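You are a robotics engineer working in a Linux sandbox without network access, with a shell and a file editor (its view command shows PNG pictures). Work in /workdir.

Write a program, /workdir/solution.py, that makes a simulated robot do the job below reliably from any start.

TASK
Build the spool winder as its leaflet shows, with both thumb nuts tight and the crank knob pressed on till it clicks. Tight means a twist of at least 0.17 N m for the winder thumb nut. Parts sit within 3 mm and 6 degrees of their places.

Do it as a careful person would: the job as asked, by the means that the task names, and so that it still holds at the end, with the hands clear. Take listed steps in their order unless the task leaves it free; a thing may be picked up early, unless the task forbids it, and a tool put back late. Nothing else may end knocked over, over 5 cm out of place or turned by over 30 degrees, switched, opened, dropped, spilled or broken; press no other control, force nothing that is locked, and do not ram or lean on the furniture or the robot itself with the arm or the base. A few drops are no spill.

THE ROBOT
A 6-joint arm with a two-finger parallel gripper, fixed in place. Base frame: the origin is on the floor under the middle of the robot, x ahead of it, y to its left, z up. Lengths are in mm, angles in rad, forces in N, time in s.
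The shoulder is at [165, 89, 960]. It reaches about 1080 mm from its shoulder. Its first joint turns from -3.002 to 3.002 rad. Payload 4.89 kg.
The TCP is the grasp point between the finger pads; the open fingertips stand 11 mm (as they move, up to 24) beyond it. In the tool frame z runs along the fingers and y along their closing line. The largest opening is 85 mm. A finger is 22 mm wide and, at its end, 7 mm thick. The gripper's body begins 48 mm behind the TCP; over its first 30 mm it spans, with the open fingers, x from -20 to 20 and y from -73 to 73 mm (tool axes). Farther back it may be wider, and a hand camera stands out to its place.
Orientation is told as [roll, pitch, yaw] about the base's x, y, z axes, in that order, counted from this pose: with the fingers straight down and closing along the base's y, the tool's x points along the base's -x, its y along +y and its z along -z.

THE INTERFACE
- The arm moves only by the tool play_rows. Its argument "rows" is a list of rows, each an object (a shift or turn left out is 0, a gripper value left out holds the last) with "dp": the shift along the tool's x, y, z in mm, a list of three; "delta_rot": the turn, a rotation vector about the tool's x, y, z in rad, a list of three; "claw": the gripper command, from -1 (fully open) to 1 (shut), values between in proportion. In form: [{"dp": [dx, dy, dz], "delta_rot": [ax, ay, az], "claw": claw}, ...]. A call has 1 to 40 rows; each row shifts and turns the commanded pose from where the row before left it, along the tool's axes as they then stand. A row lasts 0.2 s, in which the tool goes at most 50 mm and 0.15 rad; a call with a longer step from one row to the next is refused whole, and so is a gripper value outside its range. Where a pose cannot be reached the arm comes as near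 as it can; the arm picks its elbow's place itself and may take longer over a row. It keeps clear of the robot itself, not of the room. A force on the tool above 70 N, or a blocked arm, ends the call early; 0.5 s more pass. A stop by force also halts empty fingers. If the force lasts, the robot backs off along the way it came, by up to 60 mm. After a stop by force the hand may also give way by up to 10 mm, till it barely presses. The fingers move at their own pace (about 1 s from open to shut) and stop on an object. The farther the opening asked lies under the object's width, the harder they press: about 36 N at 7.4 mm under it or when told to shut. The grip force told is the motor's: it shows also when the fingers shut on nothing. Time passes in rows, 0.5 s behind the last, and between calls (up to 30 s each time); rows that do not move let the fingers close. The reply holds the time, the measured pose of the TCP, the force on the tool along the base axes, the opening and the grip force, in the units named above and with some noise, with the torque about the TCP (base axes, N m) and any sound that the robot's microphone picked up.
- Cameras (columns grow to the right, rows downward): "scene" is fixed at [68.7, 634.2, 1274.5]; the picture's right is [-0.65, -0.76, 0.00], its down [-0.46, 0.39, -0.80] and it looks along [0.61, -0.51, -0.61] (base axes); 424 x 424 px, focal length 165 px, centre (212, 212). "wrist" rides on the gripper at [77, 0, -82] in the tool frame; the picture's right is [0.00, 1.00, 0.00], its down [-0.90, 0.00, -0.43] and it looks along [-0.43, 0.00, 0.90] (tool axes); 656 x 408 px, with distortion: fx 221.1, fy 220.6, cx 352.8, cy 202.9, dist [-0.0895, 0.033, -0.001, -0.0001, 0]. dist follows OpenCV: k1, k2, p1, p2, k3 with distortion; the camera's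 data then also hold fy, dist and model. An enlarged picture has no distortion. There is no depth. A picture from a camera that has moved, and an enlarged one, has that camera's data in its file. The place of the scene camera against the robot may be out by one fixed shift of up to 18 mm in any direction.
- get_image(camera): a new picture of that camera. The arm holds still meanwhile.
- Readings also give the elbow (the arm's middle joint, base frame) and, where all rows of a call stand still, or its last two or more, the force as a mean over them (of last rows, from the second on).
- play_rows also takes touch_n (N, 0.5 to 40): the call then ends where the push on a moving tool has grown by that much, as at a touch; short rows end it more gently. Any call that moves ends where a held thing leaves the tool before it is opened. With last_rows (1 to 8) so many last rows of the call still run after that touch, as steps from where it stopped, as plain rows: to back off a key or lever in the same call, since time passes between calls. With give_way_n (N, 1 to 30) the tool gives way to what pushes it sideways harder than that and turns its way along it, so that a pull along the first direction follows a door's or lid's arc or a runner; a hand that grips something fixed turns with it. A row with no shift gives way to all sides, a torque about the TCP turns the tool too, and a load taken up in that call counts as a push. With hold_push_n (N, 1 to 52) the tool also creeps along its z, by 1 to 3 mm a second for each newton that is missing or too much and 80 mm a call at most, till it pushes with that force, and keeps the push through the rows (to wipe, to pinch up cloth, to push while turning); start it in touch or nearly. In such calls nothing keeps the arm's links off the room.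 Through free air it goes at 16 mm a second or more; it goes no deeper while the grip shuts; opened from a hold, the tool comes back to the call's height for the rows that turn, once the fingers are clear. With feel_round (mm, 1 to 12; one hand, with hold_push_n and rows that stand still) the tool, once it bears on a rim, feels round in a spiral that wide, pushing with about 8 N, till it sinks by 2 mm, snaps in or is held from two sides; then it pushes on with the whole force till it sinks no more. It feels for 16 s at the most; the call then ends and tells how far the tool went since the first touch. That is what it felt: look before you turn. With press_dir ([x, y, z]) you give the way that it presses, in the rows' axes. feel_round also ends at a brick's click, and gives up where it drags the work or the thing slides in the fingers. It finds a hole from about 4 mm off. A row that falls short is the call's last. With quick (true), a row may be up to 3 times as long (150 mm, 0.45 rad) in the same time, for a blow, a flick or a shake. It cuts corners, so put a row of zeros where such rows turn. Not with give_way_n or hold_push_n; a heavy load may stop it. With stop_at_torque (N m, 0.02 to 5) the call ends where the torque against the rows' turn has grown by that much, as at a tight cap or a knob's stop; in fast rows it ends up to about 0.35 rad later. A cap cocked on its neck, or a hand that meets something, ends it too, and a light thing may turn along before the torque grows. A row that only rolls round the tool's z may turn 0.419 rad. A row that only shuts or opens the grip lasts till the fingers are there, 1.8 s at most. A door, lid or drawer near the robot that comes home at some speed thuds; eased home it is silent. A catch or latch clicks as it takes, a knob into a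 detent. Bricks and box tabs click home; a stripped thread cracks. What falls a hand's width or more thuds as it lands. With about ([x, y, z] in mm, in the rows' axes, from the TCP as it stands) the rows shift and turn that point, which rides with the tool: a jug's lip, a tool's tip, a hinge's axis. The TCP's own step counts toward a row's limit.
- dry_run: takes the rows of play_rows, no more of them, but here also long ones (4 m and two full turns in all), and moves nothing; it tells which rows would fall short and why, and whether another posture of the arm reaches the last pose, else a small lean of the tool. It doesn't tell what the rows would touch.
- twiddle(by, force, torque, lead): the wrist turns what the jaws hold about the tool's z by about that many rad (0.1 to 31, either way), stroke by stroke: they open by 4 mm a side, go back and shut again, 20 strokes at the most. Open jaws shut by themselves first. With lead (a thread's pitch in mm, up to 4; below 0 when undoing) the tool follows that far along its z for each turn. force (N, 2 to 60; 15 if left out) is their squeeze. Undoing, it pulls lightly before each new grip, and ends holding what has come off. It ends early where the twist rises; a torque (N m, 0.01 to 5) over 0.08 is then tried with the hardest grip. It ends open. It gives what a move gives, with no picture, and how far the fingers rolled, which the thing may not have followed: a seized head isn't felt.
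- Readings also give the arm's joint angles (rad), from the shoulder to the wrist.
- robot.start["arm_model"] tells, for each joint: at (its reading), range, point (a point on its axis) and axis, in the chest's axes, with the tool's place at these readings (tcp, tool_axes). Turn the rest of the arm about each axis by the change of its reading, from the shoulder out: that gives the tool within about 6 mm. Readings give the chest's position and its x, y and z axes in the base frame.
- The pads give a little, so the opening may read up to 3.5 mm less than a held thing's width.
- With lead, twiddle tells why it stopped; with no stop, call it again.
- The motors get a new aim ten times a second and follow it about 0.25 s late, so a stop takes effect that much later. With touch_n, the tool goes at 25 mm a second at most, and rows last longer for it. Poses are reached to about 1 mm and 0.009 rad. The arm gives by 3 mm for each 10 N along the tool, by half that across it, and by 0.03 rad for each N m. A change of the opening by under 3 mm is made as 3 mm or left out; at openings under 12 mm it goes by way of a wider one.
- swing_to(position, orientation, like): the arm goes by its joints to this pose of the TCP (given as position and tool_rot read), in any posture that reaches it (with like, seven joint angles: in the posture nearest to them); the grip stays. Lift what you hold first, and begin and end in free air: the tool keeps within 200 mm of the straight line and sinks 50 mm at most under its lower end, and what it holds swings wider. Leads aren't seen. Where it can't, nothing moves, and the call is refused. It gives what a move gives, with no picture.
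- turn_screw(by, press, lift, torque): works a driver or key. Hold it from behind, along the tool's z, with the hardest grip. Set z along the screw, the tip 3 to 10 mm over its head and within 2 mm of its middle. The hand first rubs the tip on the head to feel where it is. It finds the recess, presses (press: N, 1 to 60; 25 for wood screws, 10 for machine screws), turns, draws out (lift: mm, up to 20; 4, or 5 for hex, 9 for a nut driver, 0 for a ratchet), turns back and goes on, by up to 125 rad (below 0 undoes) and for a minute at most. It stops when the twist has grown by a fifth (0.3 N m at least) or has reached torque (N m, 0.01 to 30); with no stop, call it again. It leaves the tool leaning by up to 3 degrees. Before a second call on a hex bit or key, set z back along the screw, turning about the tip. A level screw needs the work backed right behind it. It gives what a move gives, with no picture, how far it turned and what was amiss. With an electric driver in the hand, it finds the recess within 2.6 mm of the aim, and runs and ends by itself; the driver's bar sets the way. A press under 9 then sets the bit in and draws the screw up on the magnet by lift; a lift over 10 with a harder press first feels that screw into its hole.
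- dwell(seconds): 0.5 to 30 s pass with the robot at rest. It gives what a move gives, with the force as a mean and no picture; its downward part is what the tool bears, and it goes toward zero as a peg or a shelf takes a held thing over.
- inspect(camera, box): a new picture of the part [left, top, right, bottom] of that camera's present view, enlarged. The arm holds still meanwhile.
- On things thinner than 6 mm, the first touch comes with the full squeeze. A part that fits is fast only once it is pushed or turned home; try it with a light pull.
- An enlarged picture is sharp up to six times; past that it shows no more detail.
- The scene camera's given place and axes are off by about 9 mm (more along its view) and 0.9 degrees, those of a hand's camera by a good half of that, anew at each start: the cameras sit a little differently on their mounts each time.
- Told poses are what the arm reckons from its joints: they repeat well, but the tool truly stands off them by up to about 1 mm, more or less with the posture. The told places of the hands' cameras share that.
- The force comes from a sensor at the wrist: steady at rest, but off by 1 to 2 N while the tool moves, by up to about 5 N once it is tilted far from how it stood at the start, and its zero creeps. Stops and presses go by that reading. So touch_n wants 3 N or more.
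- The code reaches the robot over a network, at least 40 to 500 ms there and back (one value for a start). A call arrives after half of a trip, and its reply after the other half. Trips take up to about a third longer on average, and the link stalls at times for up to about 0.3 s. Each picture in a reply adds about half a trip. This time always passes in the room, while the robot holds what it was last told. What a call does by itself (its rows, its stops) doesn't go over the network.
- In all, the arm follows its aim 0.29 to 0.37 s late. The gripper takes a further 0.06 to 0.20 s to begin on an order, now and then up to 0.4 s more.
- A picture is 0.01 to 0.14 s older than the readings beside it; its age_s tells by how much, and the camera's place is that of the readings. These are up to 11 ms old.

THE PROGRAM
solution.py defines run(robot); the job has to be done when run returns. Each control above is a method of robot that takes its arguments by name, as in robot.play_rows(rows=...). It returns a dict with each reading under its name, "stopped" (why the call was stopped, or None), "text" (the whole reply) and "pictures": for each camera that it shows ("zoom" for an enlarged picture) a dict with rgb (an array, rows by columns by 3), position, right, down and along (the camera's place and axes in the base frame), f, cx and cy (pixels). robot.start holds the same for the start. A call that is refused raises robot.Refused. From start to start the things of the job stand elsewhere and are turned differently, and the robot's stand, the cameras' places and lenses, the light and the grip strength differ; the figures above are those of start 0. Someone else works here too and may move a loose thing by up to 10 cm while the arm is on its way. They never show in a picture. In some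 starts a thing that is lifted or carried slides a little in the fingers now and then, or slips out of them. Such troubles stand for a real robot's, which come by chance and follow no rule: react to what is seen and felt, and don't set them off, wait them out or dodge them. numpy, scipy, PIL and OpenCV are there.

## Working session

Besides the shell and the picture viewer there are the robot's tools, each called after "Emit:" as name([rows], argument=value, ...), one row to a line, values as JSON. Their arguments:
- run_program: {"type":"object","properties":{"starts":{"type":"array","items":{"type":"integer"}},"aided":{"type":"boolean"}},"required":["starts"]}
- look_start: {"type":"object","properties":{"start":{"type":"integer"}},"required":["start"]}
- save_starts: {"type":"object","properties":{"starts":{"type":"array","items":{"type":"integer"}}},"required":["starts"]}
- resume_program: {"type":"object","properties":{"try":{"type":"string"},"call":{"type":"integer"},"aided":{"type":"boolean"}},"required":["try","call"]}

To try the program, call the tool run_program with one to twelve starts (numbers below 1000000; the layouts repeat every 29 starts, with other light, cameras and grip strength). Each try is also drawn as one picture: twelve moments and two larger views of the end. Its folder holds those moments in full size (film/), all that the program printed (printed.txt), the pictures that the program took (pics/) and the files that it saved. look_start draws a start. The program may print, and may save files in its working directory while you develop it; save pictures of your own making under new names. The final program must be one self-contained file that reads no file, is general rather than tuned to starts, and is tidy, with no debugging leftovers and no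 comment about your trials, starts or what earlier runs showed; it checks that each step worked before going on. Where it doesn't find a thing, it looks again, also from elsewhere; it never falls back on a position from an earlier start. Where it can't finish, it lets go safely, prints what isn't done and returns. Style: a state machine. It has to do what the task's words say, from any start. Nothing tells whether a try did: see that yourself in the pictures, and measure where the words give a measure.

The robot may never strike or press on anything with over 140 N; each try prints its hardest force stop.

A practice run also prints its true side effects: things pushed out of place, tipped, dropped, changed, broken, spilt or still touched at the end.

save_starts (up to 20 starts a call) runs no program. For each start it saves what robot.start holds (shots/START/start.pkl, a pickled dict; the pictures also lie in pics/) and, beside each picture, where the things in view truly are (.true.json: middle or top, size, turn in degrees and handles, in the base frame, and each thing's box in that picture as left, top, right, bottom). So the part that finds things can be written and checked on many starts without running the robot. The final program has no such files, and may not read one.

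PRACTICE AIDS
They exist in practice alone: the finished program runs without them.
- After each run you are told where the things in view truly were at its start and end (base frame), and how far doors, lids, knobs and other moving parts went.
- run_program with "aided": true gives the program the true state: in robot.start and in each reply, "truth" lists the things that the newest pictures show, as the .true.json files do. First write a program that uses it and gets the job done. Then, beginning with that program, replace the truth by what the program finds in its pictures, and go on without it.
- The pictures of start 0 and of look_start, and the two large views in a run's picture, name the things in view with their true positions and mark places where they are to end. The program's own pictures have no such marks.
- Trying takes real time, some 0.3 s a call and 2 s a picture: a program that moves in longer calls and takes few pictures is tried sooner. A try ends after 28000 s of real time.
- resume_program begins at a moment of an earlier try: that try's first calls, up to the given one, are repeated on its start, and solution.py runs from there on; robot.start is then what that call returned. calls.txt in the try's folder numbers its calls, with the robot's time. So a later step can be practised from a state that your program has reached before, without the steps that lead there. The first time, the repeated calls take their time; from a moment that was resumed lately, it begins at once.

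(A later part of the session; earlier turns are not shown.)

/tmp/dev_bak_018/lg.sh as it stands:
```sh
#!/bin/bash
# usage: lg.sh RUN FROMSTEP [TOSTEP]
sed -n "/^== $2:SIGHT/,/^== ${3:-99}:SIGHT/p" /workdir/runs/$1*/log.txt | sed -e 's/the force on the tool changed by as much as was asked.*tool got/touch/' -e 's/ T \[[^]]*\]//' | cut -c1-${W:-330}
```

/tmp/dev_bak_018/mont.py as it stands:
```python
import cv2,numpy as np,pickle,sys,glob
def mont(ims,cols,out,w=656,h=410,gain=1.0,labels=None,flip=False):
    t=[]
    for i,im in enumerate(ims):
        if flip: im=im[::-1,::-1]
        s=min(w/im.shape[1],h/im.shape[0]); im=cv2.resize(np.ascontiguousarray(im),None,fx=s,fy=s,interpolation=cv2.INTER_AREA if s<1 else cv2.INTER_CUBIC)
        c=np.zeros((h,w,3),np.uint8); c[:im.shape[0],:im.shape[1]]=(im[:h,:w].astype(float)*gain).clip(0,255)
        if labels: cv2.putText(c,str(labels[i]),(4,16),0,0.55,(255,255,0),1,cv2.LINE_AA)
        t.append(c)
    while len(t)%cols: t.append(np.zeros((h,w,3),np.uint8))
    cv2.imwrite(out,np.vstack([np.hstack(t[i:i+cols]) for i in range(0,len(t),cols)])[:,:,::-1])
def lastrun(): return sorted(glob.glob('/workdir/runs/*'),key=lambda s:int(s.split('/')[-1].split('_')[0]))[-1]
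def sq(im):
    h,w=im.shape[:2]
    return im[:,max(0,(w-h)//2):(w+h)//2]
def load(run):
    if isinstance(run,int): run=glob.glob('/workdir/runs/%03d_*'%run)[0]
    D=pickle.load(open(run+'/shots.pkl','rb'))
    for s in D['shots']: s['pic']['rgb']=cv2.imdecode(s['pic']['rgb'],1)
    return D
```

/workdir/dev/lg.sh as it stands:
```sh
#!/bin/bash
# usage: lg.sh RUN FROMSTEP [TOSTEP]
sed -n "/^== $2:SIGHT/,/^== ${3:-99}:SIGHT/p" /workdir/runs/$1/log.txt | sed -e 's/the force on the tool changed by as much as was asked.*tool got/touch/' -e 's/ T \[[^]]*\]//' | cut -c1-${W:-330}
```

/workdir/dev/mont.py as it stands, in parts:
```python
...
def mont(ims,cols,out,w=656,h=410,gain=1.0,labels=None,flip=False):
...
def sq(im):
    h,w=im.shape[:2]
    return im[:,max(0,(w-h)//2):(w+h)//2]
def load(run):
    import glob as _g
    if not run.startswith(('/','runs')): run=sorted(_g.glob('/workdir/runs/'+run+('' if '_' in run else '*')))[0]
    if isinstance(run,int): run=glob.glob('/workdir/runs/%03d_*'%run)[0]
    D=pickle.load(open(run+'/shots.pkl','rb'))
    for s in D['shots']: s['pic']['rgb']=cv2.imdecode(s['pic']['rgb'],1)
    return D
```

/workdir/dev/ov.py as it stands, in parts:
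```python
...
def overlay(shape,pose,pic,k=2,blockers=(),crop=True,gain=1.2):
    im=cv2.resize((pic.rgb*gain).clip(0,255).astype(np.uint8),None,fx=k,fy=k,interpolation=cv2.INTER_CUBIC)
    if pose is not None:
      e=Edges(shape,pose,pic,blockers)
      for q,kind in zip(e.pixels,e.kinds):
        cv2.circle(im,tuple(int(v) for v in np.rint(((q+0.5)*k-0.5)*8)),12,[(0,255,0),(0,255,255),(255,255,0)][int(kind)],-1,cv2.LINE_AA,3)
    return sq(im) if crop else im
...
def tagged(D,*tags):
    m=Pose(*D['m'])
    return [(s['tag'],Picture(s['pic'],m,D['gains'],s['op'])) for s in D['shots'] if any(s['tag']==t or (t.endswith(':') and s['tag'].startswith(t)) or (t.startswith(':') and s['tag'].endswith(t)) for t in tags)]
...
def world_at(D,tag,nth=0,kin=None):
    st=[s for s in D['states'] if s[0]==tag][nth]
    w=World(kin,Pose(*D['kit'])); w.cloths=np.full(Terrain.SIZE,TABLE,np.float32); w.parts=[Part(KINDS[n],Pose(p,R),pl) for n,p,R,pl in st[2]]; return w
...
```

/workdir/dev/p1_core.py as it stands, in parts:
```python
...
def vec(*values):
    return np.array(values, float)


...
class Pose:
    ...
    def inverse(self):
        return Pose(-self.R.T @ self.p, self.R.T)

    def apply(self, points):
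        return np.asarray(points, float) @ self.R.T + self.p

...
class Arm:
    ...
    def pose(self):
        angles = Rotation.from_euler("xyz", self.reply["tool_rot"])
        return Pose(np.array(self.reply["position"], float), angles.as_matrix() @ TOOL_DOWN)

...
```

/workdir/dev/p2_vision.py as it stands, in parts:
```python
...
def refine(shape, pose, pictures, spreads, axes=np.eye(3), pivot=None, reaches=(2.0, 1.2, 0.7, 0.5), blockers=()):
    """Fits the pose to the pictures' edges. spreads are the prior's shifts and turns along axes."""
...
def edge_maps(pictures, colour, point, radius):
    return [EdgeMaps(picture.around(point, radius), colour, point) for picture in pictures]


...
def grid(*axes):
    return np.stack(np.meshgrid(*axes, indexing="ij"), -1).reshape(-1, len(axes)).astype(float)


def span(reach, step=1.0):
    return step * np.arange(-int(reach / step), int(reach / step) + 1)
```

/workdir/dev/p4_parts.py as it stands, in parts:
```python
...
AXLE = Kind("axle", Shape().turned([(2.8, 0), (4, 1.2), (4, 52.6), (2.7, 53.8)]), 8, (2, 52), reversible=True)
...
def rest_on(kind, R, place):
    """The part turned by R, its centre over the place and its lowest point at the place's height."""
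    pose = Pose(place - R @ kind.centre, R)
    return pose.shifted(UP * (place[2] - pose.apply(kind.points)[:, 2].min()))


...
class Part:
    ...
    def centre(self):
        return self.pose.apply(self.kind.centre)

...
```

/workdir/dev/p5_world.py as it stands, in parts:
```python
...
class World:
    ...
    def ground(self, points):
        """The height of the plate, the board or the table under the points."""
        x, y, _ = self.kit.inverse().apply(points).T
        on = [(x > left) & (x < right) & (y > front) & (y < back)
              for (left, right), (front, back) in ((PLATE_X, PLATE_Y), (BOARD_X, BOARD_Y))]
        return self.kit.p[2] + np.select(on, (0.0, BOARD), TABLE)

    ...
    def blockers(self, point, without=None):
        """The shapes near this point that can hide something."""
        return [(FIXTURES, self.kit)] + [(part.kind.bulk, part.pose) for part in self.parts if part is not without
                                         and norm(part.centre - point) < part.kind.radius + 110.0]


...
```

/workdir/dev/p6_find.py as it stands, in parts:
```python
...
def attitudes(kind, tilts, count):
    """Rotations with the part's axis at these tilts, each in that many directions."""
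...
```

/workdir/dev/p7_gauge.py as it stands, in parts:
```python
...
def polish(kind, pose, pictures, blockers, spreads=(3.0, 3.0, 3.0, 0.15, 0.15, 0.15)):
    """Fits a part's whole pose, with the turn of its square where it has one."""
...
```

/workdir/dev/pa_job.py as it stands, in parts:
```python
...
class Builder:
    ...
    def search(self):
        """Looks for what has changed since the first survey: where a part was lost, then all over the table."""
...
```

```bash
cd /workdir; cat dev/p3_kit.py | head -60; cat dev/p2_vision.py | sed -n 1,380p
```

```text
# ----------------------------------------------------------------------------- the kit

AXLE_HOLES = [vec(x, 0.0, 0.0) for x in (-75.95, -18.65, 38.65, 80.95)]
POST_HOLE = vec(-5.95, 58.0, 0.0)
STUDS = [vec(-135.95, 0.0, 0.0), vec(135.95, 0.0, 0.0)]
PLATE_HOLES = np.array(AXLE_HOLES + [POST_HOLE])
BRIDGE_LENGTH = 300.0
BOARD, TABLE = -16.0, -25.0
BOARD_X, BOARD_Y = (-398.0, 402.0), (-200.2, 139.8)
PLATE_X, PLATE_Y = (-150.0, 152.0), (-46.0, 72.0)
RACK_LIMITS = (190.2, 390.2), (90.5, 117.0), (BOARD, BOARD + 14.0)
RACK_PLACES = [vec(206.2 + 42.0 * k, 104.0, BOARD) for k in range(5)]


def fixtures_shape():
    """The kit's board with its plate, rack, studs, rests and pins."""
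    shape = Shape().block(BOARD_X, BOARD_Y, (TABLE, BOARD)).block(PLATE_X, PLATE_Y, (BOARD, 0))
    shape.block(*RACK_LIMITS)
    for stud in STUDS:
        shape.turned([(2.9, 0), (2.9, 58)], at=stud[:2])
    for x in (-98.5, 100.5):
        shape.block((x - 5, x + 5), (-154, -95), (BOARD, BOARD + 10))
    for place in grid(206.2 + 55.0 * np.arange(4), (-22.3, 37.6)):
        shape.turned([(2, BOARD), (2, BOARD + 6)], at=place)
    return shape.turned([(4.6, BOARD), (4.6, BOARD + 6)], at=(335.3, -116.0))


FIXTURES = fixtures_shape()
RACK = Shape().block(*RACK_LIMITS)
STUD = Shape().turned([(2.9, -58), (2.9, -0.9), (2.0, 0)], rims=(0, 2))
BRIDGE_REST = vec(0.0, -125.0, BOARD + 10.0)
SURROUNDINGS = Shape().block((-800, 800), (350, 500), (TABLE, 270)).block((650, 800), (-450, 500), (TABLE, 270))


def plate_shape():
    shape = Shape()
    for hole in AXLE_HOLES:
        shape.bore(4.05, 0.0, at=hole[:2])
    return shape.bore(5.05, 0.0, at=POST_HOLE[:2])


def blobs(mask, least=1):
    """The pixel coordinates of each connected region."""
    labels, _ = ndimage.label(mask)
    found = []
    for k, box in enumerate(ndimage.find_objects(labels)):
        rows, columns = np.nonzero(labels[box] == k + 1)
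        if len(rows) >= least:
            found.append(np.column_stack([columns + box[1].start, rows + box[0].start]).astype(float))
    return found


def spot_bridge(picture, viewer):
    """The pose of a level teal bar of the bridge's proportions, y pointing away from the viewer."""
    best = None
    for pixels in blobs(likeness(picture.smooth, "teal") > 0.5, 150):
        if picture.rays(pixels)[:, 2].max() > -0.2 or not picture.contains(pixels).all():
            continue


# ----------------------------------------------------------------------------- shape models

OUTLINE, CREASE, HOLE, METAL = 0, 1, 2, 3
DIRECTIONS = 16


class Shape:
    """Convex solids with their edges, in the thing's own frame (z up, foot at the origin)."""

    def __init__(self, colour=None, spacing=1.6):
        self.colour, self.spacing = colour, spacing
        self.solids, self.cones, self.corners = [], [], []
        self.samples = np.zeros((0, 10))

    def add_edges(self, points, tangents, outward, kind):
        block = np.column_stack([points, tangents, outward, np.full(len(points), kind)])
        self.samples = np.vstack([self.samples, block])

    def ring(self, centre, radius, rise, kind):
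        count = int(np.clip(2 * np.pi * radius / self.spacing, 20, 64))
        radial = np.array([heading(a) for a in np.arange(count) * 2 * np.pi / count])
        self.add_edges(centre + radius * radial, np.cross(UP, radial), radial + UP * rise, kind)

    def line(self, a, b, outward, kind=CREASE):
        count = int(np.clip(norm(b - a) / self.spacing, 2, 40))
        along = (np.arange(count)[:, None] + 0.5) / count
        self.add_edges(a + (b - a) * along, np.tile(unit(b - a), (count, 1)), np.tile(outward, (count, 1)), kind)

    def solid(self, bottom, top):
        """The convex solid between two level polygons, listed anticlockwise."""
        normals = np.cross(np.roll(bottom, -1, 0) - bottom, top - bottom)
        normals /= np.linalg.norm(normals, axis=1, keepdims=True)
        offsets = np.r_[(normals * bottom).sum(1) - 0.2, top[0, 2] - 0.1, -bottom[0, 2] - 0.1]
        corners = np.vstack([bottom, top])
        radius = np.linalg.norm(corners - corners.mean(0), axis=1).max()
        self.solids.append((np.vstack([normals, UP, -UP]), offsets, corners.mean(0), radius))
        self.corners.append(corners)
        return normals

    def turned(self, profile, at=(0.0, 0.0), rims=None, kind=CREASE):
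        """A body of revolution; the profile lists (radius, height) from the bottom up."""
        middle = vec(*at, 0.0)
        radial = np.array([heading(a) for a in np.arange(20) * np.pi / 10])
        for (r0, z0), (r1, z1) in zip(profile, profile[1:]):
            if z1 > z0:
                self.solid(middle + r0 * radial + UP * z0, middle + r1 * radial + UP * z1)
                self.cones.append((middle, r0, z0, r1, z1, kind))
        for k in range(len(profile)) if rims is None else rims:
            radius, z = profile[k]
            below = k > 0 and profile[k - 1][1] < z
            above = k + 1 < len(profile) and profile[k + 1][1] > z
            self.ring(middle + UP * z, radius, float(below) - float(above), kind)
        return self

    def block(self, x, y, z, taper=0.0, edges=True):
        """A box between the given limits whose top is narrower by taper on each side."""
        signs = np.array([[-1, -1], [1, -1], [1, 1], [-1, 1]])
        middle, half = vec(sum(x), sum(y)) / 2, vec(x[1] - x[0], y[1] - y[0]) / 2
        bottom = np.column_stack([middle + signs * half, np.full(4, z[0])])
        top = np.column_stack([middle + signs * (half - taper), np.full(4, z[1])])
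        normals = self.solid(bottom, top)
        for k in range(4 if edges else 0):
            self.line(top[k], top[(k + 1) % 4], normals[k] + UP)
            self.line(bottom[k], bottom[(k + 1) % 4], normals[k] - UP)
            self.line(bottom[k], top[k], normals[k] + normals[k - 1])
        return self

    def bulge(self, radius, z):
        """A rounded ridge, which shows only where it is part of the outline."""
        self.ring(UP * z, radius, 0.0, OUTLINE)
        return self

    def bore(self, radius, *heights, at=(0.0, 0.0)):
        for z in heights:
            self.ring(vec(*at, z), radius, 0.0, HOLE)
        return self

    @property
    def vertices(self):
        return np.vstack(self.corners)

    def crossings(self, eye, points, slack=0.05):
        """Whether the sight lines to the points meet the shape before them, and at all."""
        rays = points - eye
        length = np.linalg.norm(rays, axis=1)
        before, anywhere = np.zeros(len(points), bool), np.zeros(len(points), bool)
        if not len(points):
            return before, anywhere
        sight = unit(rays.mean(0))
        spread = np.arccos(np.clip((rays @ sight / length).min(), -1.0, 1.0))
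        for normals, offsets, middle, radius in self.solids:
            distance = max(norm(middle - eye), radius)
            if distance > radius and np.arccos(min(sight @ (middle - eye) / distance, 1.0)) > spread + np.arcsin(radius / distance):
                continue
            slope = rays @ normals.T
            slope[np.abs(slope) < 1e-9] = 1e-9
            at = (offsets - normals @ eye) / slope
            enter = np.where(slope < 0, at, 0.0).max(1)
            meets = enter < np.where(slope > 0, at, np.inf).min(1)
            anywhere |= meets
            before |= meets & ((1 - enter) * length > slack)
        return before, anywhere

    def reaches(self, points, margin):
        """Whether any of the points lies in the shape or within the margin of it."""
        return any(((points @ normals.T - offsets).max(1) < margin).any() for normals, offsets, _, _ in self.solids)

    def edges_from(self, eye):
        """The visible edge samples: points, tangents, outward directions and kinds."""
        blocks = [self.samples]
        for middle, r0, z0, r1, z1, kind in self.cones:
            offset = eye - middle
            slope = (r1 - r0) / (z1 - z0)
            cosine = (r0 + slope * (offset[2] - z0)) / max(norm(offset[:2]), 1e-6)
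            count = min(int((z1 - z0) / self.spacing), 24)
            if abs(cosine) < 0.98 and count:
                along = (np.arange(count)[:, None] + 0.5) / count
                for side in (-1, 1):
                    radial = heading(bearing(offset) + side * np.arccos(cosine))
                    a, b = middle + r0 * radial + UP * z0, middle + r1 * radial + UP * z1
                    rest = np.tile(np.r_[unit(b - a), radial, kind], (count, 1))
                    blocks.append(np.column_stack([a + (b - a) * along, rest]))
        rows = np.vstack(blocks)
        hidden, backed = self.crossings(eye, rows[:, :3])
        hidden |= (rows[:, 9] == OUTLINE) & backed
        rows[(rows[:, 9] == CREASE) & ~backed, 9] = OUTLINE
        rows[rows[:, 9] == METAL, 9] = CREASE
        rows = rows[~hidden]
        return rows[:, :3], rows[:, 3:6], rows[:, 6:9], rows[:, 9]


def finger_shape(opening, margin=0.8):
    """The two fingers, with the links behind them, in the tool frame."""
    shape, tip = Shape(), fingertip(opening)
    for inner, outer, half_width, z in ((0.0, 8.0, 11.0, (tip - 38.0, tip)), (6.0, 16.0, 9.0, (tip - 38.0, tip - 4.0)),
                                        (0.5, 34.0, 19.0, (-70.0, tip - 37.0))):
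        for side in (-1, 1):
            y = sorted((side * (opening / 2 + inner - margin), side * (opening / 2 + outer + margin)))
            shape.block((-half_width - margin, half_width + margin), y, (z[0], z[1] + margin), edges=False)
    return shape


# ----------------------------------------------------------------------------- colours

HUES = {"orange": (19, 9, 0.66), "yellow": (48, 10, 0.68), "green": (138, 22, 0.38), "teal": (176, 16, 0.38),
        "blue": (216, 18, 0.45), "purple": (260, 20, 0.35), "pink": (336, 9, 0.42), "red": (353, 9, 0.55),
        "rust": (23, 12, 0.55)}


def ramp(value, low, high):
    return np.clip((value - low) / (high - low), 0.0, 1.0)


def likeness(rgb, colour):
    """How much white-balanced pixels look like the colour, from 0 to 1."""
    if not rgb.size:
        return np.zeros(rgb.shape[:-1])
    hsv = cv2.cvtColor(np.ascontiguousarray(rgb, np.float32).reshape(-1, 1, 3), cv2.COLOR_RGB2HSV)
    hue, saturation, value = hsv.reshape(-1, 3).T
    if colour in HUES:
        middle, width, least = HUES[colour]
        result = (ramp(np.abs(wrap(hue - middle, 360.0)), width * 1.3, width * 0.7)
                  * ramp(saturation, least - 0.08, least + 0.08) * ramp(value, 15.0, 35.0))
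    elif colour == "black":
        result = ramp(value, 85.0, 50.0) * ramp(saturation * value, 26.0, 14.0)
    elif colour == "white":
        result = ramp(value, 55.0, 90.0) * ramp(saturation, 0.38, 0.24)
    else:
        result = np.zeros_like(hue)
    return result.reshape(rgb.shape[:-1])


# ----------------------------------------------------------------------------- fitting shapes to edges

def sample(image, pixels):
    flat = np.asarray(pixels, np.float32).reshape(-1, pixels.shape[-2], 2)
    values = cv2.remap(image, flat[..., 0], flat[..., 1], cv2.INTER_LINEAR, borderMode=cv2.BORDER_REPLICATE)
    return values.reshape(pixels.shape[:-1] + image.shape[2:])


def outline_gate(inside, outside, colour):
    """How well the colours on the two sides of an edge suit the outline of a thing of this colour."""
    if colour is None:
        return 1.0
    if colour == "white":
        return 0.15 + 0.85 * inside
    return 0.15 + 0.35 * inside + 0.5 * np.clip(inside - outside, 0, 1)


def edge_strength(profiles, kinds, colour, step):
    """Evidence for an edge of each kind along colour profiles that run from inside to outside."""
    slope = ndimage.gaussian_filter1d(profiles, 0.8, axis=1, order=1, mode="nearest") / step
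    size = np.sqrt((slope ** 2).mean(-1))
    gate = np.full(size.shape, 0.6)
    gate[kinds == HOLE] = slope[kinds == HOLE].mean(-1) > 0
    outline = kinds == OUTLINE
    like = np.pad(likeness(profiles[outline], colour), ((0, 0), (3, 3)), mode="edge")
    gate[outline] = outline_gate(like[:, :-6], like[:, 6:], colour)
    return size, gate * size / (size + 1.5)


class Edges:
    """The edge samples of a shape that one picture can show."""

    def __init__(self, shape, pose, picture, blockers=(), limit=None):
        self.picture, self.colour = picture, shape.colour
        points, tangents, outward, kinds = shape.edges_from(pose.inverse().apply(picture.camera.p))
        world = pose.apply(points)
        pixels = picture.project(world)
        keep = picture.contains(pixels)
        for other, where in list(blockers) + picture.blockers:
            back = where.inverse()
            keep &= ~other.crossings(back.apply(picture.camera.p), back.apply(world), slack=1.5)[0]
        self.share = keep.mean() if len(keep) else 0.0
        along = picture.project(world + 0.1 * tangents @ pose.R.T) - pixels
        length = np.linalg.norm(along, axis=1)
        keep &= length > 0.025 * picture.scale_at(pose.p)
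        normals = along[:, ::-1] * vec(1, -1) / np.maximum(length, 1e-9)[:, None]
        out = picture.project(world + 0.1 * outward @ pose.R.T) - pixels
        normals *= np.where((normals * out).sum(1) < 0, -1.0, 1.0)[:, None]
        chosen = np.flatnonzero(keep)
        if limit and len(chosen) > limit:
            chosen = chosen[np.linspace(0, len(chosen) - 1, limit).astype(int)]
        self.points, self.pixels = points[chosen], pixels[chosen]
        self.normals, self.kinds = normals[chosen], kinds[chosen]
        self.scale = picture.scale_at(pose.p)
        self.bins = np.rint(np.arctan2(*self.normals.T[::-1]) * DIRECTIONS / (2 * np.pi)).astype(int) % DIRECTIONS
        self.sides = (self.bins + 2) % DIRECTIONS // 4
        self.possible = np.bincount(self.sides, np.where(self.kinds == CREASE, 0.6, 1.0), 4)

    def match(self, reach):
        """Finds the best edge within reach (mm) across each sample; sets offsets and weights."""
        self.offsets = self.weights = np.zeros(len(self.points))
        if not len(self.points):
            return self
        reach = max(reach * self.scale, 1.5)
        step = max(1.0, reach / 20)
        steps = step * np.arange(-int(reach / step) - 5, int(reach / step) + 6)
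        line = self.pixels[:, None] + self.normals[:, None] * steps[:, None]
        aside = self.normals[:, None, ::-1] * vec(1.5, -1.5)
        profiles = sum(sample(self.picture.smooth, line + k * aside) for k in (-1, 0, 1)) / 3
        size, strength = edge_strength(profiles, self.kinds, self.colour, step)
        peak = (size[:, 1:-1] >= size[:, :-2]) & (size[:, 1:-1] > size[:, 2:]) & (np.abs(steps[1:-1]) <= reach + 0.5)
        best = (strength[:, 1:-1] * peak * np.exp(-(steps[1:-1] / reach) ** 2)).argmax(1)
        row = np.arange(len(best))
        left, middle, right = size[row, best], size[row, best + 1], size[row, best + 2]
        fine = np.clip(0.5 * (left - right) / np.minimum(left - 2 * middle + right, -1e-9), -0.5, 0.5)
        self.offsets = steps[best + 1] + step * fine
        self.weights = strength[row, best + 1] * peak[row, best]
        return self

    def misses(self, pose):
        """How far (mm) the samples at this pose lie from the matched edges."""
        pixels = self.picture.project(pose.apply(self.points))
        return (((pixels - self.pixels) * self.normals).sum(1) - self.offsets) / self.scale


def solve_robustly(misses, weights, spreads, softness, start):
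    """Gauss-Newton steps on parameters with a zero-mean prior; outliers lose their weight."""
    x = start.copy()
    free = np.flatnonzero(spreads > 0)
    error = misses(x)
    nudges = np.minimum(spreads[free] * 1e-2, 1e-3)
    slopes = np.column_stack([(misses(x + np.eye(len(x))[k] * h) - error) / h for k, h in zip(free, nudges)])
    change = np.zeros(len(free))
    for _ in range(5):
        w = weights / (1 + ((error + slopes @ change) / softness) ** 2) / (4 * softness ** 2)
        prior = 1 / spreads[free] ** 2
        change = -np.linalg.solve(slopes.T @ (slopes * w[:, None]) + np.diag(prior),
                                  slopes.T @ (w * error) + prior * x[free])
    x[free] += change
    return x


@dataclass
class Fit:
    pose: Pose
    quality: float
    share: float


def agreement(found, possible):
    """The share of the evidence that was found; a side of the outline that lacks it counts heavily."""
    shares = found / np.maximum(possible, 1e-6)[:, None]
    return (possible @ np.sqrt(shares)) ** 2 / max(possible.sum(), 1e-6)


def judge(shape, pose, pictures, blockers=()):
    """The share of the shape's edges that the pictures confirm at this pose."""
    views = [Edges(shape, pose, picture, blockers).match(0.5) for picture in pictures]
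    total = 0.0
    for view in views:
        found = np.bincount(view.sides, view.weights / (1 + (view.offsets / max(0.3 * view.scale, 1.0)) ** 2), 4)
        total += agreement(found[:, None], view.possible)[0]
    return Fit(pose, total / (sum(view.possible.sum() for view in views) + 5.0), float(np.mean([v.share for v in views])))


def refine(shape, pose, pictures, spreads, axes=np.eye(3), pivot=None, reaches=(2.0, 1.2, 0.7, 0.5), blockers=()):
    """Fits the pose to the pictures' edges. spreads are the prior's shifts and turns along axes."""
    pivot = pose.p if pivot is None else pose.apply(pivot)

    def moved(x):
        return pose.turned(axes @ x[3:], pivot).shifted(axes @ x[:3])

    x = np.zeros(6)
    for reach in reaches:
        views = [Edges(shape, moved(x), picture, blockers).match(reach) for picture in pictures]
        weights = np.concatenate([v.weights for v in views])
        if weights.sum() < 3:
            break
        x = solve_robustly(lambda y: np.concatenate([v.misses(moved(y)) for v in views]),
                           weights, np.array(spreads, float), 0.3 * reach, x)
    return judge(shape, moved(x), pictures, blockers)


class EdgeMaps:
    """Coarse maps of edge evidence by kind and direction, for searching a picture quickly."""

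    RESOLUTION = 2.0

    def __init__(self, picture, colour, point):
        self.picture = picture
        self.zoom = min(1.0, self.RESOLUTION / picture.scale_at(point))
        small = cv2.resize(picture.smooth, None, fx=self.zoom, fy=self.zoom, interpolation=cv2.INTER_AREA)
        dx, dy = (cv2.Sobel(small, cv2.CV_32F, *order, scale=1 / 8) for order in ((1, 0), (0, 1)))
        whole = np.sqrt((dx ** 2 + dy ** 2).mean(-1))
        like = likeness(small, colour).astype(np.float32)
        self.maps = np.zeros((3, DIRECTIONS) + whole.shape, np.float32)
        for k in range(DIRECTIONS):
            c, s = heading(2 * np.pi * k / DIRECTIONS)[:2]
            slope = c * dx + s * dy
            size = np.sqrt((slope ** 2).mean(-1))
            strength = size / (size + 3.0) * (size / (whole + 1e-6)) ** 4
            inside, outside = (cv2.warpAffine(like, np.array([[1, 0, side * c], [0, 1, side * s]]), like.shape[::-1],
                                              borderMode=cv2.BORDER_REPLICATE) for side in (1.5, -1.5))
            gate = outline_gate(inside, outside, colour)
            for kind, evidence in ((OUTLINE, gate * strength), (CREASE, 0.6 * strength),
                                   (HOLE, strength * (slope.mean(-1) > 0))):
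                self.maps[kind, k] = cv2.GaussianBlur(cv2.dilate(evidence.astype(np.float32), np.ones((3, 3))), (0, 0), 1.0)

    def scores(self, edges, pose, shifts):
        """Summed evidence for the edges with the pose shifted by each of the shifts."""
        centre = pose.apply(edges.points.mean(0))
        moves = np.rint((self.picture.project(centre + shifts) - self.picture.project(centre)) * self.zoom).astype(int)
        low, size = moves.min(0), np.ptp(moves, axis=0) + 1
        total = np.zeros((4, *size[::-1]), np.float32)
        corners = np.rint((edges.pixels + 0.5) * self.zoom - 0.5).astype(int) + low
        for (x, y), kind, k, side in zip(corners, edges.kinds.astype(int), edges.bins, edges.sides):
            patch = self.maps[kind, k, max(y, 0):max(y + size[1], 0), max(x, 0):max(x + size[0], 0)]
            total[side, max(-y, 0):max(-y, 0) + patch.shape[0], max(-x, 0):max(-x, 0) + patch.shape[1]] += patch
        return agreement(total[:, moves[:, 1] - low[1], moves[:, 0] - low[0]], edges.possible)


def edge_maps(pictures, colour, point, radius):
    return [EdgeMaps(picture.around(point, radius), colour, point) for picture in pictures]


def search(shape, poses, shifts, maps, blockers=()):
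    """Each pose at its best shift with its score, the one that agrees most with the maps first."""
    ranked = []
    for pose in poses:
        total, possible = np.zeros(len(shifts)), 20.0
        for edge_map in maps:
            edges = Edges(shape, pose, edge_map.picture, blockers, limit=110)
            if len(edges.points):
                total += edge_map.scores(edges, pose, shifts)
                possible += edges.possible.sum()
        best = total.argmax()
        ranked.append((total[best] / possible, pose.shifted(shifts[best])))
    return sorted(ranked, key=lambda item: -item[0])


def grid(*axes):
    return np.stack(np.meshgrid(*axes, indexing="ij"), -1).reshape(-1, len(axes)).astype(float)


def span(reach, step=1.0):
    return step * np.arange(-int(reach / step), int(reach / step) + 1)
```

```bash
cd /workdir; OMP_NUM_THREADS=1 python3 - <<'E'
exec(open('/workdir/dev/ov.py').read())
ims=[];L=[]
for r,tag in [('025_start7','2:LOCATE'),('025_start12','1:LOCATE'),('025_start16','3:LOCATE')]:
    D=load(r); T=tagged(D,tag); print(r,len(T))
    for t,p in T[2:8]:
        ims.append(sq((p.rgb*1.15).clip(0,255).astype(np.uint8))); L.append(r[4:]+' '+t)
mont(ims,6,'/tmp/v.png',260,260,labels=L)
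E
W=130 dev/lg.sh 025_start12 1 4 | grep -v "^locate\|lower\|aim\|grip" | head -70;  W=130 dev/lg.sh 025_start16 3 4 | grep -v "^locate" | head -40
```

```text
025_start7 12
025_start12 4
025_start16 24
== 1:SIGHT axle call 109 clock 209.2 real 169
sight q 0.70 [ 0.05  0.22 -0.36] spin -0
plan axle cost 0.65 slant 0 lean 0 0  open 20.0 20.0 drop 0.0 
last look q 0.65 share 0.76 [-0.15 -0.03  0.01]
DROP 1 axle [104.  59.  73.]
Setback in FIT: the arm stopped on its way: dropped
== 1:RECOVER axle call 129 clock 247.9 real 184
== 1:SEARCH axle call 131 clock 250.8 real 185
adopt axle 0.46 [184.  83.  11.] tilt 1
plan axle cost 0.53 slant 0 lean 0 0  open 20.0 20.0 drop 0.0 
last look q 0.73 share 1.00 [-0.24 -0.18 -0.01]
in hand q 0.58 share 0.69 [-0.31 -0.09 -0.02] [ 0.6 -0.3 -0. ]
on seat q 0.63 [ 0.1  -0.3  -0.54] tilt 0.1
== 2:SIGHT axle call 168 clock 316.9 real 216
sight q 0.72 [-0.08  0.13 -0.2 ] spin -0
plan axle cost 0.75 slant 10 lean 10 10  open 20.0 20.0 drop 0.0 
last look q 0.63 share 0.76 [-0.04  0.36  0.03]
in hand q 0.56 share 0.71 [ 0.31 -0.37  0.44] [ 0.7 -0.2  0. ]
on seat q 0.71 [-0.4  -0.11 -0.23] tilt 0.1
== 3:SIGHT axle call 199 clock 373.9 real 245
sight q 0.72 [-0.05  0.14 -0.26] spin -0
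== 3:SEARCH axle call 204 clock 383.1 real 248
adopt axle 0.27 [43. -1. 69.] tilt 15
No axle is seen where one was taken to be.
== 3:SEARCH axle call 218 clock 412.0 real 267
adopt axle 0.30 [-82.  -2.  69.] tilt 2
No axle is seen where one was taken to be.
== 3:SEARCH axle call 249 clock 479.9 real 312
== 3:SURVEY axle call 249 clock 479.9 real 312
adopt axle 0.32 [505. 204.  -4.] tilt 51
survey 20
No axle is seen where one was taken to be.
== 3:SEARCH axle call 282 clock 560.5 real 407
== 3:SEARCH axle call 291 clock 578.5 real 422
== 3:SEARCH axle call 316 clock 626.1 real 454
== 3:SURVEY axle call 316 clock 626.1 real 454
adopt axle 0.36 [385. 136.  11.] tilt 17
survey 20
No axle is seen where one was taken to be.
== 3:SEARCH axle call 350 clock 726.4 real 550
== 3:SEARCH axle call 359 clock 744.6 real 567
== 3:SEARCH axle call 384 clock 790.1 real 604
== 3:SURVEY axle call 384 clock 790.1 real 604
adopt axle 0.40 [158. 324.  -6.] tilt 49
survey 20
No axle is seen where one was taken to be.
== 3:SEARCH axle call 425 clock 896.9 real 730
== 3:SEARCH axle call 434 clock 915.5 real 747
== 3:SEARCH axle call 459 clock 961.2 real 780
== 3:SURVEY axle call 459 clock 961.2 real 780
adopt axle 0.25 [125. 313. -21.] tilt 90
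survey 20
No axle is seen where one was taken to be.
== 3:SEARCH axle call 496 clock 1067.0 real 882
adopt axle 0.21 [202. 117.  11.] tilt 14
plan axle cost 0.59 slant 0 lean 10 0  open 20.0 20.0 drop 0.0 
last look q 0.63 share 0.77 [-0.15  0.23 -0.01]
DROP 3 axle [160.  75.  71.]
Setback in FIT: the arm stopped on its way: dropped
== 3:LEAVE axle call 520 clock 1116.4 real 906
GAVE UP at 3 axle
Not done: axle, spacer, spacer, crank gear, double gear, idler gear, spindle gear, pillar, pillar, bridge, thumb nut, thumb nut, c
calls 521 pics 196 clock 1117.8 real 907
== 3:SIGHT axle call 225 clock 455.8 real 321
sight q 0.73 [-0.09 -0.34  0.15] spin -0
plan axle cost 0.53 slant 0 lean 0 0  open 20.0 20.0 drop 0.0 
last look q 0.63 share 0.78 [-0.46  0.02 -0.  ]
   grip F [-0.  -0.8  0.1] op 8.1 t 488.2 
DROP 3 axle [ 81.   0. 130.]
Setback in FIT: the arm stopped on its way: dropped
== 3:RECOVER axle call 246 clock 497.7 real 338
No axle is seen where one was taken to be.
== 3:SEARCH axle call 253 clock 507.5 real 346
adopt axle 0.37 [116.  24.   4.] tilt 90
No axle is seen where one was taken to be.
== 3:SEARCH axle call 274 clock 559.6 real 393
adopt axle 0.27 [333.  97.  25.] tilt 16
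No axle is seen where one was taken to be.
== 3:SEARCH axle call 308 clock 627.7 real 431
== 3:SURVEY axle call 308 clock 627.7 real 431
adopt axle 0.34 [350. 152.  20.] tilt 4
survey 20
No axle is seen where one was taken to be.
== 3:SEARCH axle call 344 clock 720.3 real 518
adopt axle 0.26 [43. -0. 69.] tilt 15
No axle is seen where one was taken to be.
== 3:SEARCH axle call 360 clock 757.9 real 541
== 3:SEARCH axle call 388 clock 802.0 real 582
== 3:SURVEY axle call 388 clock 802.0 real 582
adopt axle 0.34 [-181. -127.   21.] tilt 14
survey 20
No axle is seen where one was taken to be.
== 3:SEARCH axle call 422 clock 908.8 real 687
adopt axle 0.32 [311.  17.   3.] tilt 51
No axle is seen where one was taken to be.
== 3:SEARCH axle call 438 clock 946.7 real 724
== 3:SEARCH axle call 466 clock 994.5 real 762
== 3:SURVEY axle call 466 clock 994.5 real 762
adopt axle 0.23 [512. 206.  29.] tilt 15
survey 20
No axle is seen where one was taken to be.
== 3:SEARCH axle call 500 clock 1091.1 real 857
== 3:SEARCH axle call 511 clock 1112.8 real 873
```

View /tmp/v.png

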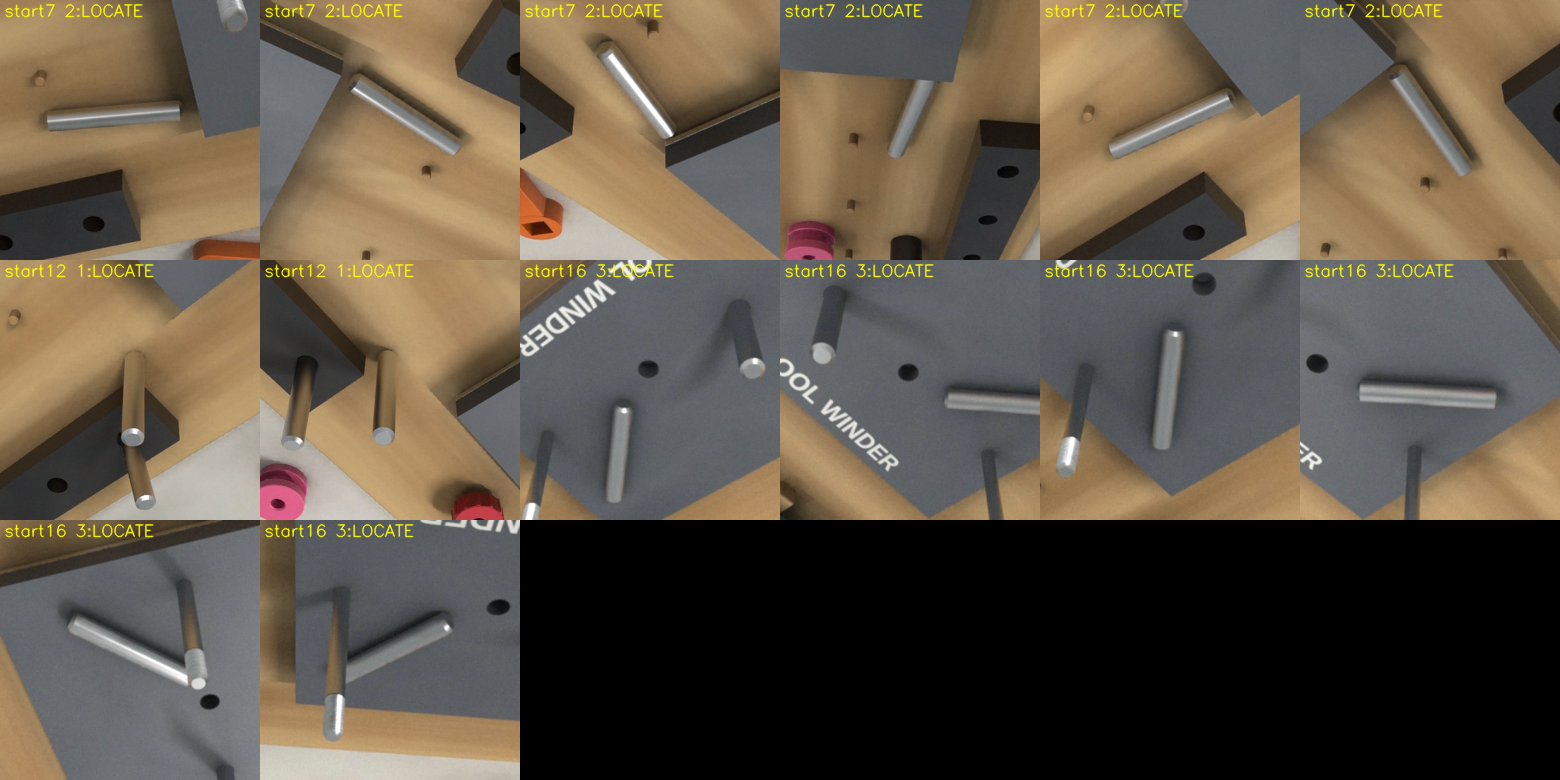

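```bash
cd /workdir; cat > /tmp/t1.py <<'E'
exec(open('/workdir/dev/ov.py').read())
for r,tag,sl,nth in [('025_start7','2:LOCATE',slice(2,6),1),('025_start16','3:LOCATE',slice(6,10),2)]:
    D=load(r); T=tagged(D,tag); pics=[p for t,p in T[sl]]
    sh=[s for s in D['shots'] if s['tag']==tag][sl]
    print([ (t['name'],t['centre'],t.get('size'),t.get('turn_deg')) for t in sh[0]['truth'] if 'axle' in t['name']][:4])
    w=world_at(D,tag,nth); part=[p for p in w.parts if p.kind is AXLE and not p.placed][-1]
    print('kit',w.kit.inverse().apply(part.centre).round(1),part.centre.round(1),np.degrees(part.pose.tilt))
    g=w.ground([part.centre])[0]
    poses=[rest_on(AXLE,R,vec(*part.centre[:2],g)) for R in attitudes(AXLE,(np.pi/2,),64)]
    for n in (2,4):
        maps=edge_maps(pics[:n],None,part.centre,50)
        t=time.time(); rk=search(AXLE.shape,poses,grid(span(14,.7),span(14,.7),[0]),maps)
        for s,p in rk[:3]:
            f=polish(AXLE,p,pics[:n],w.blockers(part.centre,part))
            f2=refine(AXLE.shape,p,pics[:n],(2,2,.3,.02,.02,.15),pivot=AXLE.centre,blockers=w.blockers(part.centre,part))
            print(n,round(s,2),'polish q %.2f'%f.quality,w.kit.inverse().apply(f.pose.apply(AXLE.centre)).round(1),np.degrees(f.pose.tilt).round(1),'| flat q %.2f'%f2.quality,w.kit.inverse().apply(f2.pose.apply(AXLE.centre)).round(1),np.degrees(f2.pose.tilt).round(1))
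    mont([overlay(AXLE.shape,f2.pose,p) for p in pics],4,'/tmp/v%s.png'%r[-1],390,390)
import subprocess
a=cv2.imread('/tmp/v7.png');b=cv2.imread('/tmp/v6.png');cv2.imwrite('/tmp/v.png',np.vstack([a,b]))
E
OMP_NUM_THREADS=1 python3 /tmp/t1.py
```

```text
[('steel axle', [316.0, 586.0, 780.0], [8.0, 8.0, 54.0], None), ('steel axle', [374.0, 586.0, 780.0], [8.0, 8.0, 54.0], None), ('steel axle', [577.0, 647.0, 753.0], [8.0, 8.0, 54.0], None), ('steel axle', [725.0, 691.0, 776.0], [8.0, 8.0, 54.0], None)]
kit [179.2  60.7   2.8] [570.9 645.6 768.1] 51.52653508061776
2 0.6 polish q 0.51 [185.1  61.  -11.9] 90.0 | flat q 0.51 [185.1  61.  -11.9] 90.0
2 0.56 polish q 0.46 [185.2  61.7 -13. ] 92.6 | flat q 0.35 [185.3  62.3 -12.1] 89.9
2 0.54 polish q 0.35 [185.4  62.6 -12.6] 90.2 | flat q 0.33 [185.4  62.5 -12.2] 90.3
4 0.57 polish q 0.48 [185.1  61.  -11.9] 89.9 | flat q 0.48 [185.1  61.  -11.9] 89.9
4 0.53 polish q 0.48 [185.1  61.  -11.9] 89.9 | flat q 0.37 [185.2  61.4 -12.1] 90.2
4 0.52 polish q 0.32 [185.7  63.6 -12. ] 89.8 | flat q 0.32 [185.7  63.6 -12. ] 89.8
[('steel axle', [567.0, 191.0, 780.0], [8.0, 8.0, 54.0], None), ('steel axle', [648.0, 110.0, 780.0], [8.0, 8.0, 54.0], None), ('steel axle', [608.0, 150.0, 780.0], [8.0, 8.0, 54.0], None), ('steel axle', [720.0, 72.0, 769.0], [8.0, 8.0, 54.0], None)]
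kit [116.3  24.3   4.1] [720.9  73.4 768.9] 90.2597675249933
2 0.57 polish q 0.45 [115.3  23.8   3.9] 93.9 | flat q 0.45 [116.5  24.3   4.3] 89.4
2 0.56 polish q 0.46 [115.   24.    3.6] 94.2 | flat q 0.38 [115.4  23.8   3.9] 91.7
2 0.49 polish q 0.41 [117.3  25.    4.6] 85.2 | flat q 0.27 [116.8  25.    4. ] 89.9
4 0.57 polish q 0.45 [115.3  23.8   3.9] 93.9 | flat q 0.45 [116.5  24.3   4.3] 89.4
4 0.56 polish q 0.46 [115.   24.    3.6] 94.2 | flat q 0.38 [115.4  23.8   3.9] 91.7
4 0.49 polish q 0.41 [117.3  25.    4.6] 85.2 | flat q 0.27 [116.8  25.    4. ] 89.9
```

View /tmp/v.png

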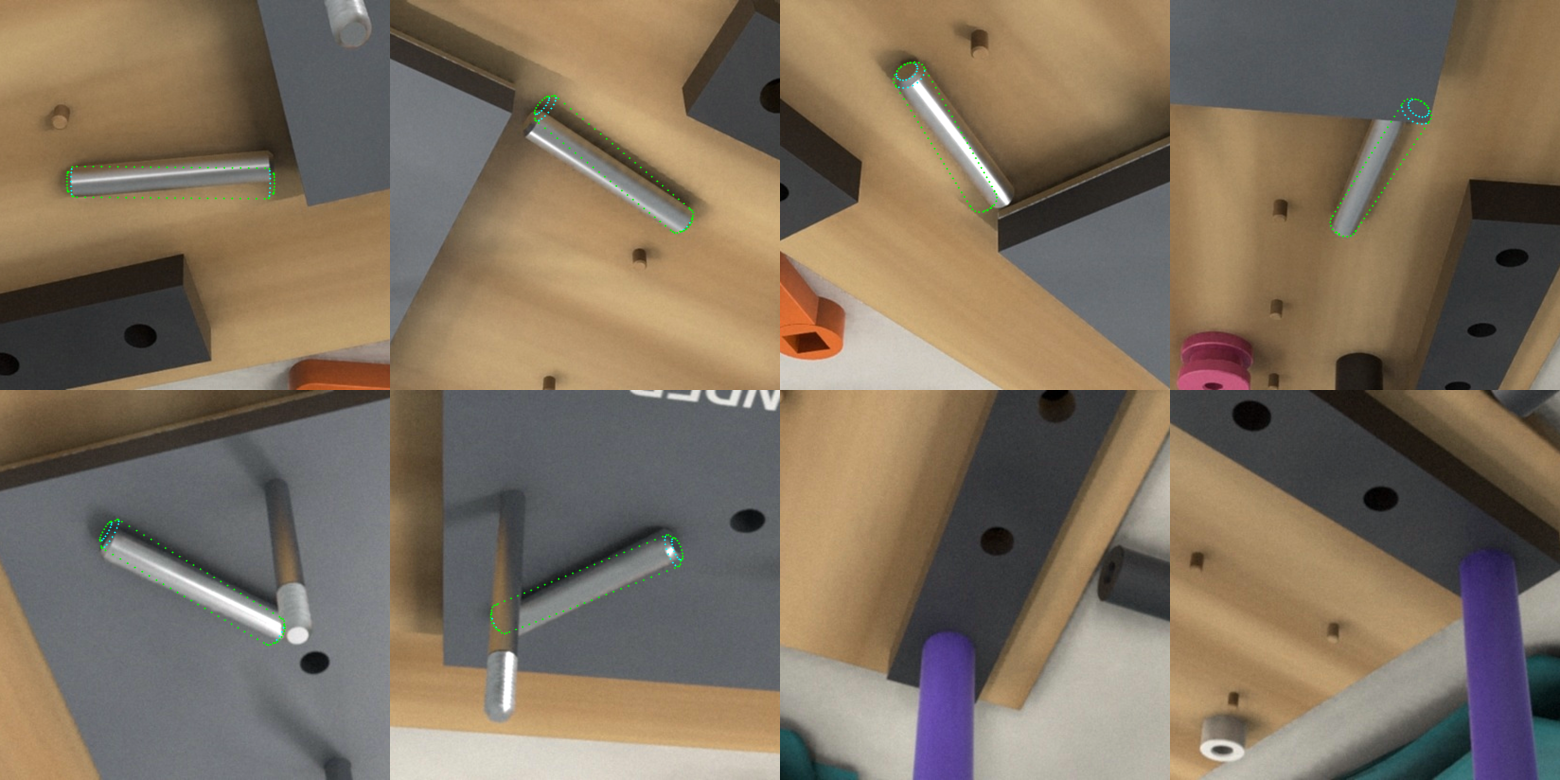

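```bash
cd /workdir; W=130 dev/lg.sh 025_start12 0 1 | head -40;  W=150 dev/lg.sh 025_start19 15 16 | head -50; W=150 dev/lg.sh 025_start10 18 19 | head -24
```

```text
== 0:SIGHT axle call 51 clock 110.8 real 129
sight q 0.73 [ 0.15  0.05 -0.04] spin -0
locate axle 2 False q 0.59 lead 0.59 tilt 0
plan axle cost 0.53 slant 0 lean 0 0  open 20.0 20.0 drop 0.0 
last look q 0.56 share 0.76 [-0.12  0.07  0.01]
   grip F [-0.5  0.2  0.3] op 8.1 t 139.2 
DROP 0 axle [135.  91.  71.]
Setback in FIT: the arm stopped on its way: dropped
== 0:RECOVER axle call 70 clock 145.1 real 142
== 0:SEARCH axle call 72 clock 148.0 real 143
locate axle 2 False q 0.70 lead 0.70 tilt 0
plan axle cost 0.53 slant 0 lean 0 0  open 20.0 20.0 drop 0.0 
last look q 0.57 share 0.76 [-0.54 -0.32 -0.02]
   grip F [-0.7  0.6 -0. ] op 8.1 t 182.5 
in hand q 0.57 share 0.70 [-0.41  0.03 -0.07] [ 0.7 -0.1 -0. ]
aim [ 0.31  0.68 15.48]
   lower gap -0.7 F [-0.5  0.4  1.3] op 8.1 t 196.3 
   lower gap -0.8 F [-2.9 -2.  14.5] op 8.1 t 198.7 
on seat q 0.72 [ 0.4  -0.28 -0.37] tilt 0.2
== 1:SIGHT axle call 109 clock 209.2 real 169
== 15:SIGHT crank call 922 clock 2138.4 real 1374
sight q 0.57 [ 0.27 -0.47 -0.22] spin 91
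locate crank 2 False q 0.60 lead 0.46 tilt 0
plan crank cost 0.78 slant 0 lean 0 0  open 38.0 38.0 drop 0.0 
last look q 0.63 share 1.00 [-0.2   0.05  0.17]
   grip F [-0.8  0.1  1.2] op 25.5 t 2175.2 
DROP 15 crank [-31.  49. 106.]
Setback in FIT: the arm stopped on its way: dropped
== 15:RECOVER crank call 944 clock 2184.2 real 1395
== 15:SEARCH crank call 946 clock 2187.5 real 1396
adopt crank 0.45 [ -3. 136.  -1.] tilt 0
locate crank 2 False q 0.59 lead 0.45 tilt 9
plan crank cost 0.71 slant 0 lean 9 0  open 38.0 38.0 drop 0.0 
last look q 0.59 share 1.00 [ 0.14 -0.42 -0.07]
   grip F [-0.5 -0.3  1. ] op 25.5 t 2246.1 
in hand q 0.49 share 0.77 [-1.23 -0.36 -0.03] [ 0.2  0.7 -0.4]
aim [-0.21  0.08 18.07]
   lower gap 8.3 F [-1.1  0.2  0.3] op 25.5 t 2259.8 stopped in row 11: touch
   lower gap 7.4 F [-1.5  0.5  1. ] op 25.5 t 2262.4 stopped in row 9: touch
   bear gap 7.4 F [-3.8 -1.1  4.3] op 25.5 t 2266.2 
   lower gap 6.7 F [-1.4  0.6  1.4] op 25.5 t 2268.7 stopped in row 9: touch
   bear gap 7.0 F [-3.1 -1.   3.4] op 25.5 t 2272.5 
   lower gap 6.4 F [-1.5 -0.3  2.1] op 25.5 t 2274.8 stopped in row 7: touch
on seat q 0.33 [-0.49  0.17  6.84] tilt 5.6
on seat q 0.30 [-0.24  0.45  6.89] tilt 6.6
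Setback in CHECK: the crank stands 6.9 mm off its seat
== 15:RECOVER crank call 991 clock 2292.5 real 1477
locate crank 2 False q 0.54 lead 0.39 tilt 12
plan crank cost 0.69 slant 0 lean 12 0  open 38.0 38.0 drop 0.0 
last look q 0.53 share 1.00 [-0.02 -0.13  0.13]
   grip F [-0.3 -0.6  1.8] op 25.5 t 2310.9 
in hand q 0.54 share 0.74 [ 0.52 -0.51 -0.64] [-0.3  0.7 -0.2]
aim [-0.33  0.47 18.85]
   lower gap 7.7 F [0.3 0.  0.7] op 25.5 t 2321.1 stopped in row 11: touch
   lower gap 6.9 F [-0.4 -0.3  1.1] op 25.5 t 2323.6 stopped in row 8: touch
   bear gap 6.6 F [-0.6  0.   3.4] op 25.5 t 2327.3 
   lower gap 5.7 F [-1.6  0.   1.5] op 25.5 t 2329.7 stopped in row 8: touch
   bear gap 5.9 F [-1.2 -0.7  4. ] op 25.5 t 2333.4 
   lower gap 5.4 F [-1.1  0.   1.3] op 25.5 t 2335.7 stopped in row 7: touch
on seat q 0.32 [-0.24 -0.03  6.86] tilt 5.3
on seat q 0.29 [0.02 0.3  6.65] tilt 6.7
Setback in CHECK: the crank stands 6.7 mm off its seat
== 15:RECOVER crank call 1021 clock 2353.2 real 1525
locate crank 2 False q 0.50 lead 0.35 tilt 13
plan crank cost 0.69 slant 0 lean 13 0  open 38.0 38.0 drop 0.0 
last look q 0.54 share 1.00 [-0.08 -0.03  0.05]
   grip F [-0.2  0.3  1.2] op 25.5 t 2375.4 
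in hand q 0.55 share 0.75 [ 0.2  -0.5  -0.35] [-0.   0.8  0.1]
aim [-0.32  0.54 18.74]
   lower gap 8.1 F [-0.3  0.1  0.8] op 25.5 t 2385.9 stopped in row 11: touch
== 18:SIGHT crank knob call 1043 clock 2072.2 real 1416
sight q 0.57 [ 0.18  0.14 -0.15] spin 0
locate crank knob 2 False q 0.59 lead 0.22 tilt 89
plan crank knob NONE
Setback in MAKE_ROOM: the hand has no room to take or fit the crank knob
== 18:RECOVER crank knob call 1053 clock 2089.8 real 1424
locate crank knob 2 False q 0.51 lead 0.19 tilt 88
plan crank knob NONE
Setback in MAKE_ROOM: the hand has no room to take or fit the crank knob
== 18:RECOVER crank knob call 1059 clock 2096.9 real 1427
locate crank knob 2 False q 0.59 lead 0.24 tilt 89
plan crank knob NONE
Setback in MAKE_ROOM: the hand has no room to take or fit the crank knob
== 18:RECOVER crank knob call 1065 clock 2103.7 real 1430
locate crank knob 2 False q 0.54 lead 0.20 tilt 87
plan crank knob NONE
Setback in MAKE_ROOM: the hand has no room to take or fit the crank knob
== 18:RECOVER crank knob call 1071 clock 2110.6 real 1433
locate crank knob 2 False q 0.48 lead 0.18 tilt 88
plan crank knob NONE
Setback in MAKE_ROOM: the hand has no room to take or fit the crank knob
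== 18:RECOVER crank knob call 1077 clock 2117.6 real 1436
locate crank knob 2 False q 0.50 lead 0.20 tilt 88
plan crank knob NONE
```

```bash
cd /workdir; OMP_NUM_THREADS=1 python3 - <<'E'
exec(open('/workdir/dev/ov.py').read())
ims=[];L=[]
for r,tag,sl in [('025_start12','0:LOCATE',slice(2,5)),('025_start12','3:LOCATE',slice(-2,None)),('025_start10','18:LOCATE',slice(2,3)),('025_start19','15:LOCATE',slice(2,6)),('025_start19','15:CHECK',slice(0,2)),('025_start17','12:LOCATE',slice(-3,None)),('025_start1','12:LOCATE',slice(-3,None))]:
    D=load(r); T=tagged(D,tag); print(r,len(T))
    for t,p in T[sl]:
        ims.append(sq((p.rgb*1.15).clip(0,255).astype(np.uint8))); L.append(r[4:]+' '+t)
mont(ims,6,'/tmp/v.png',260,260,labels=L)
E
```

```text
025_start12 4
025_start12 19
025_start10 16
025_start19 14
025_start19 18
025_start17 16
025_start1 18
```

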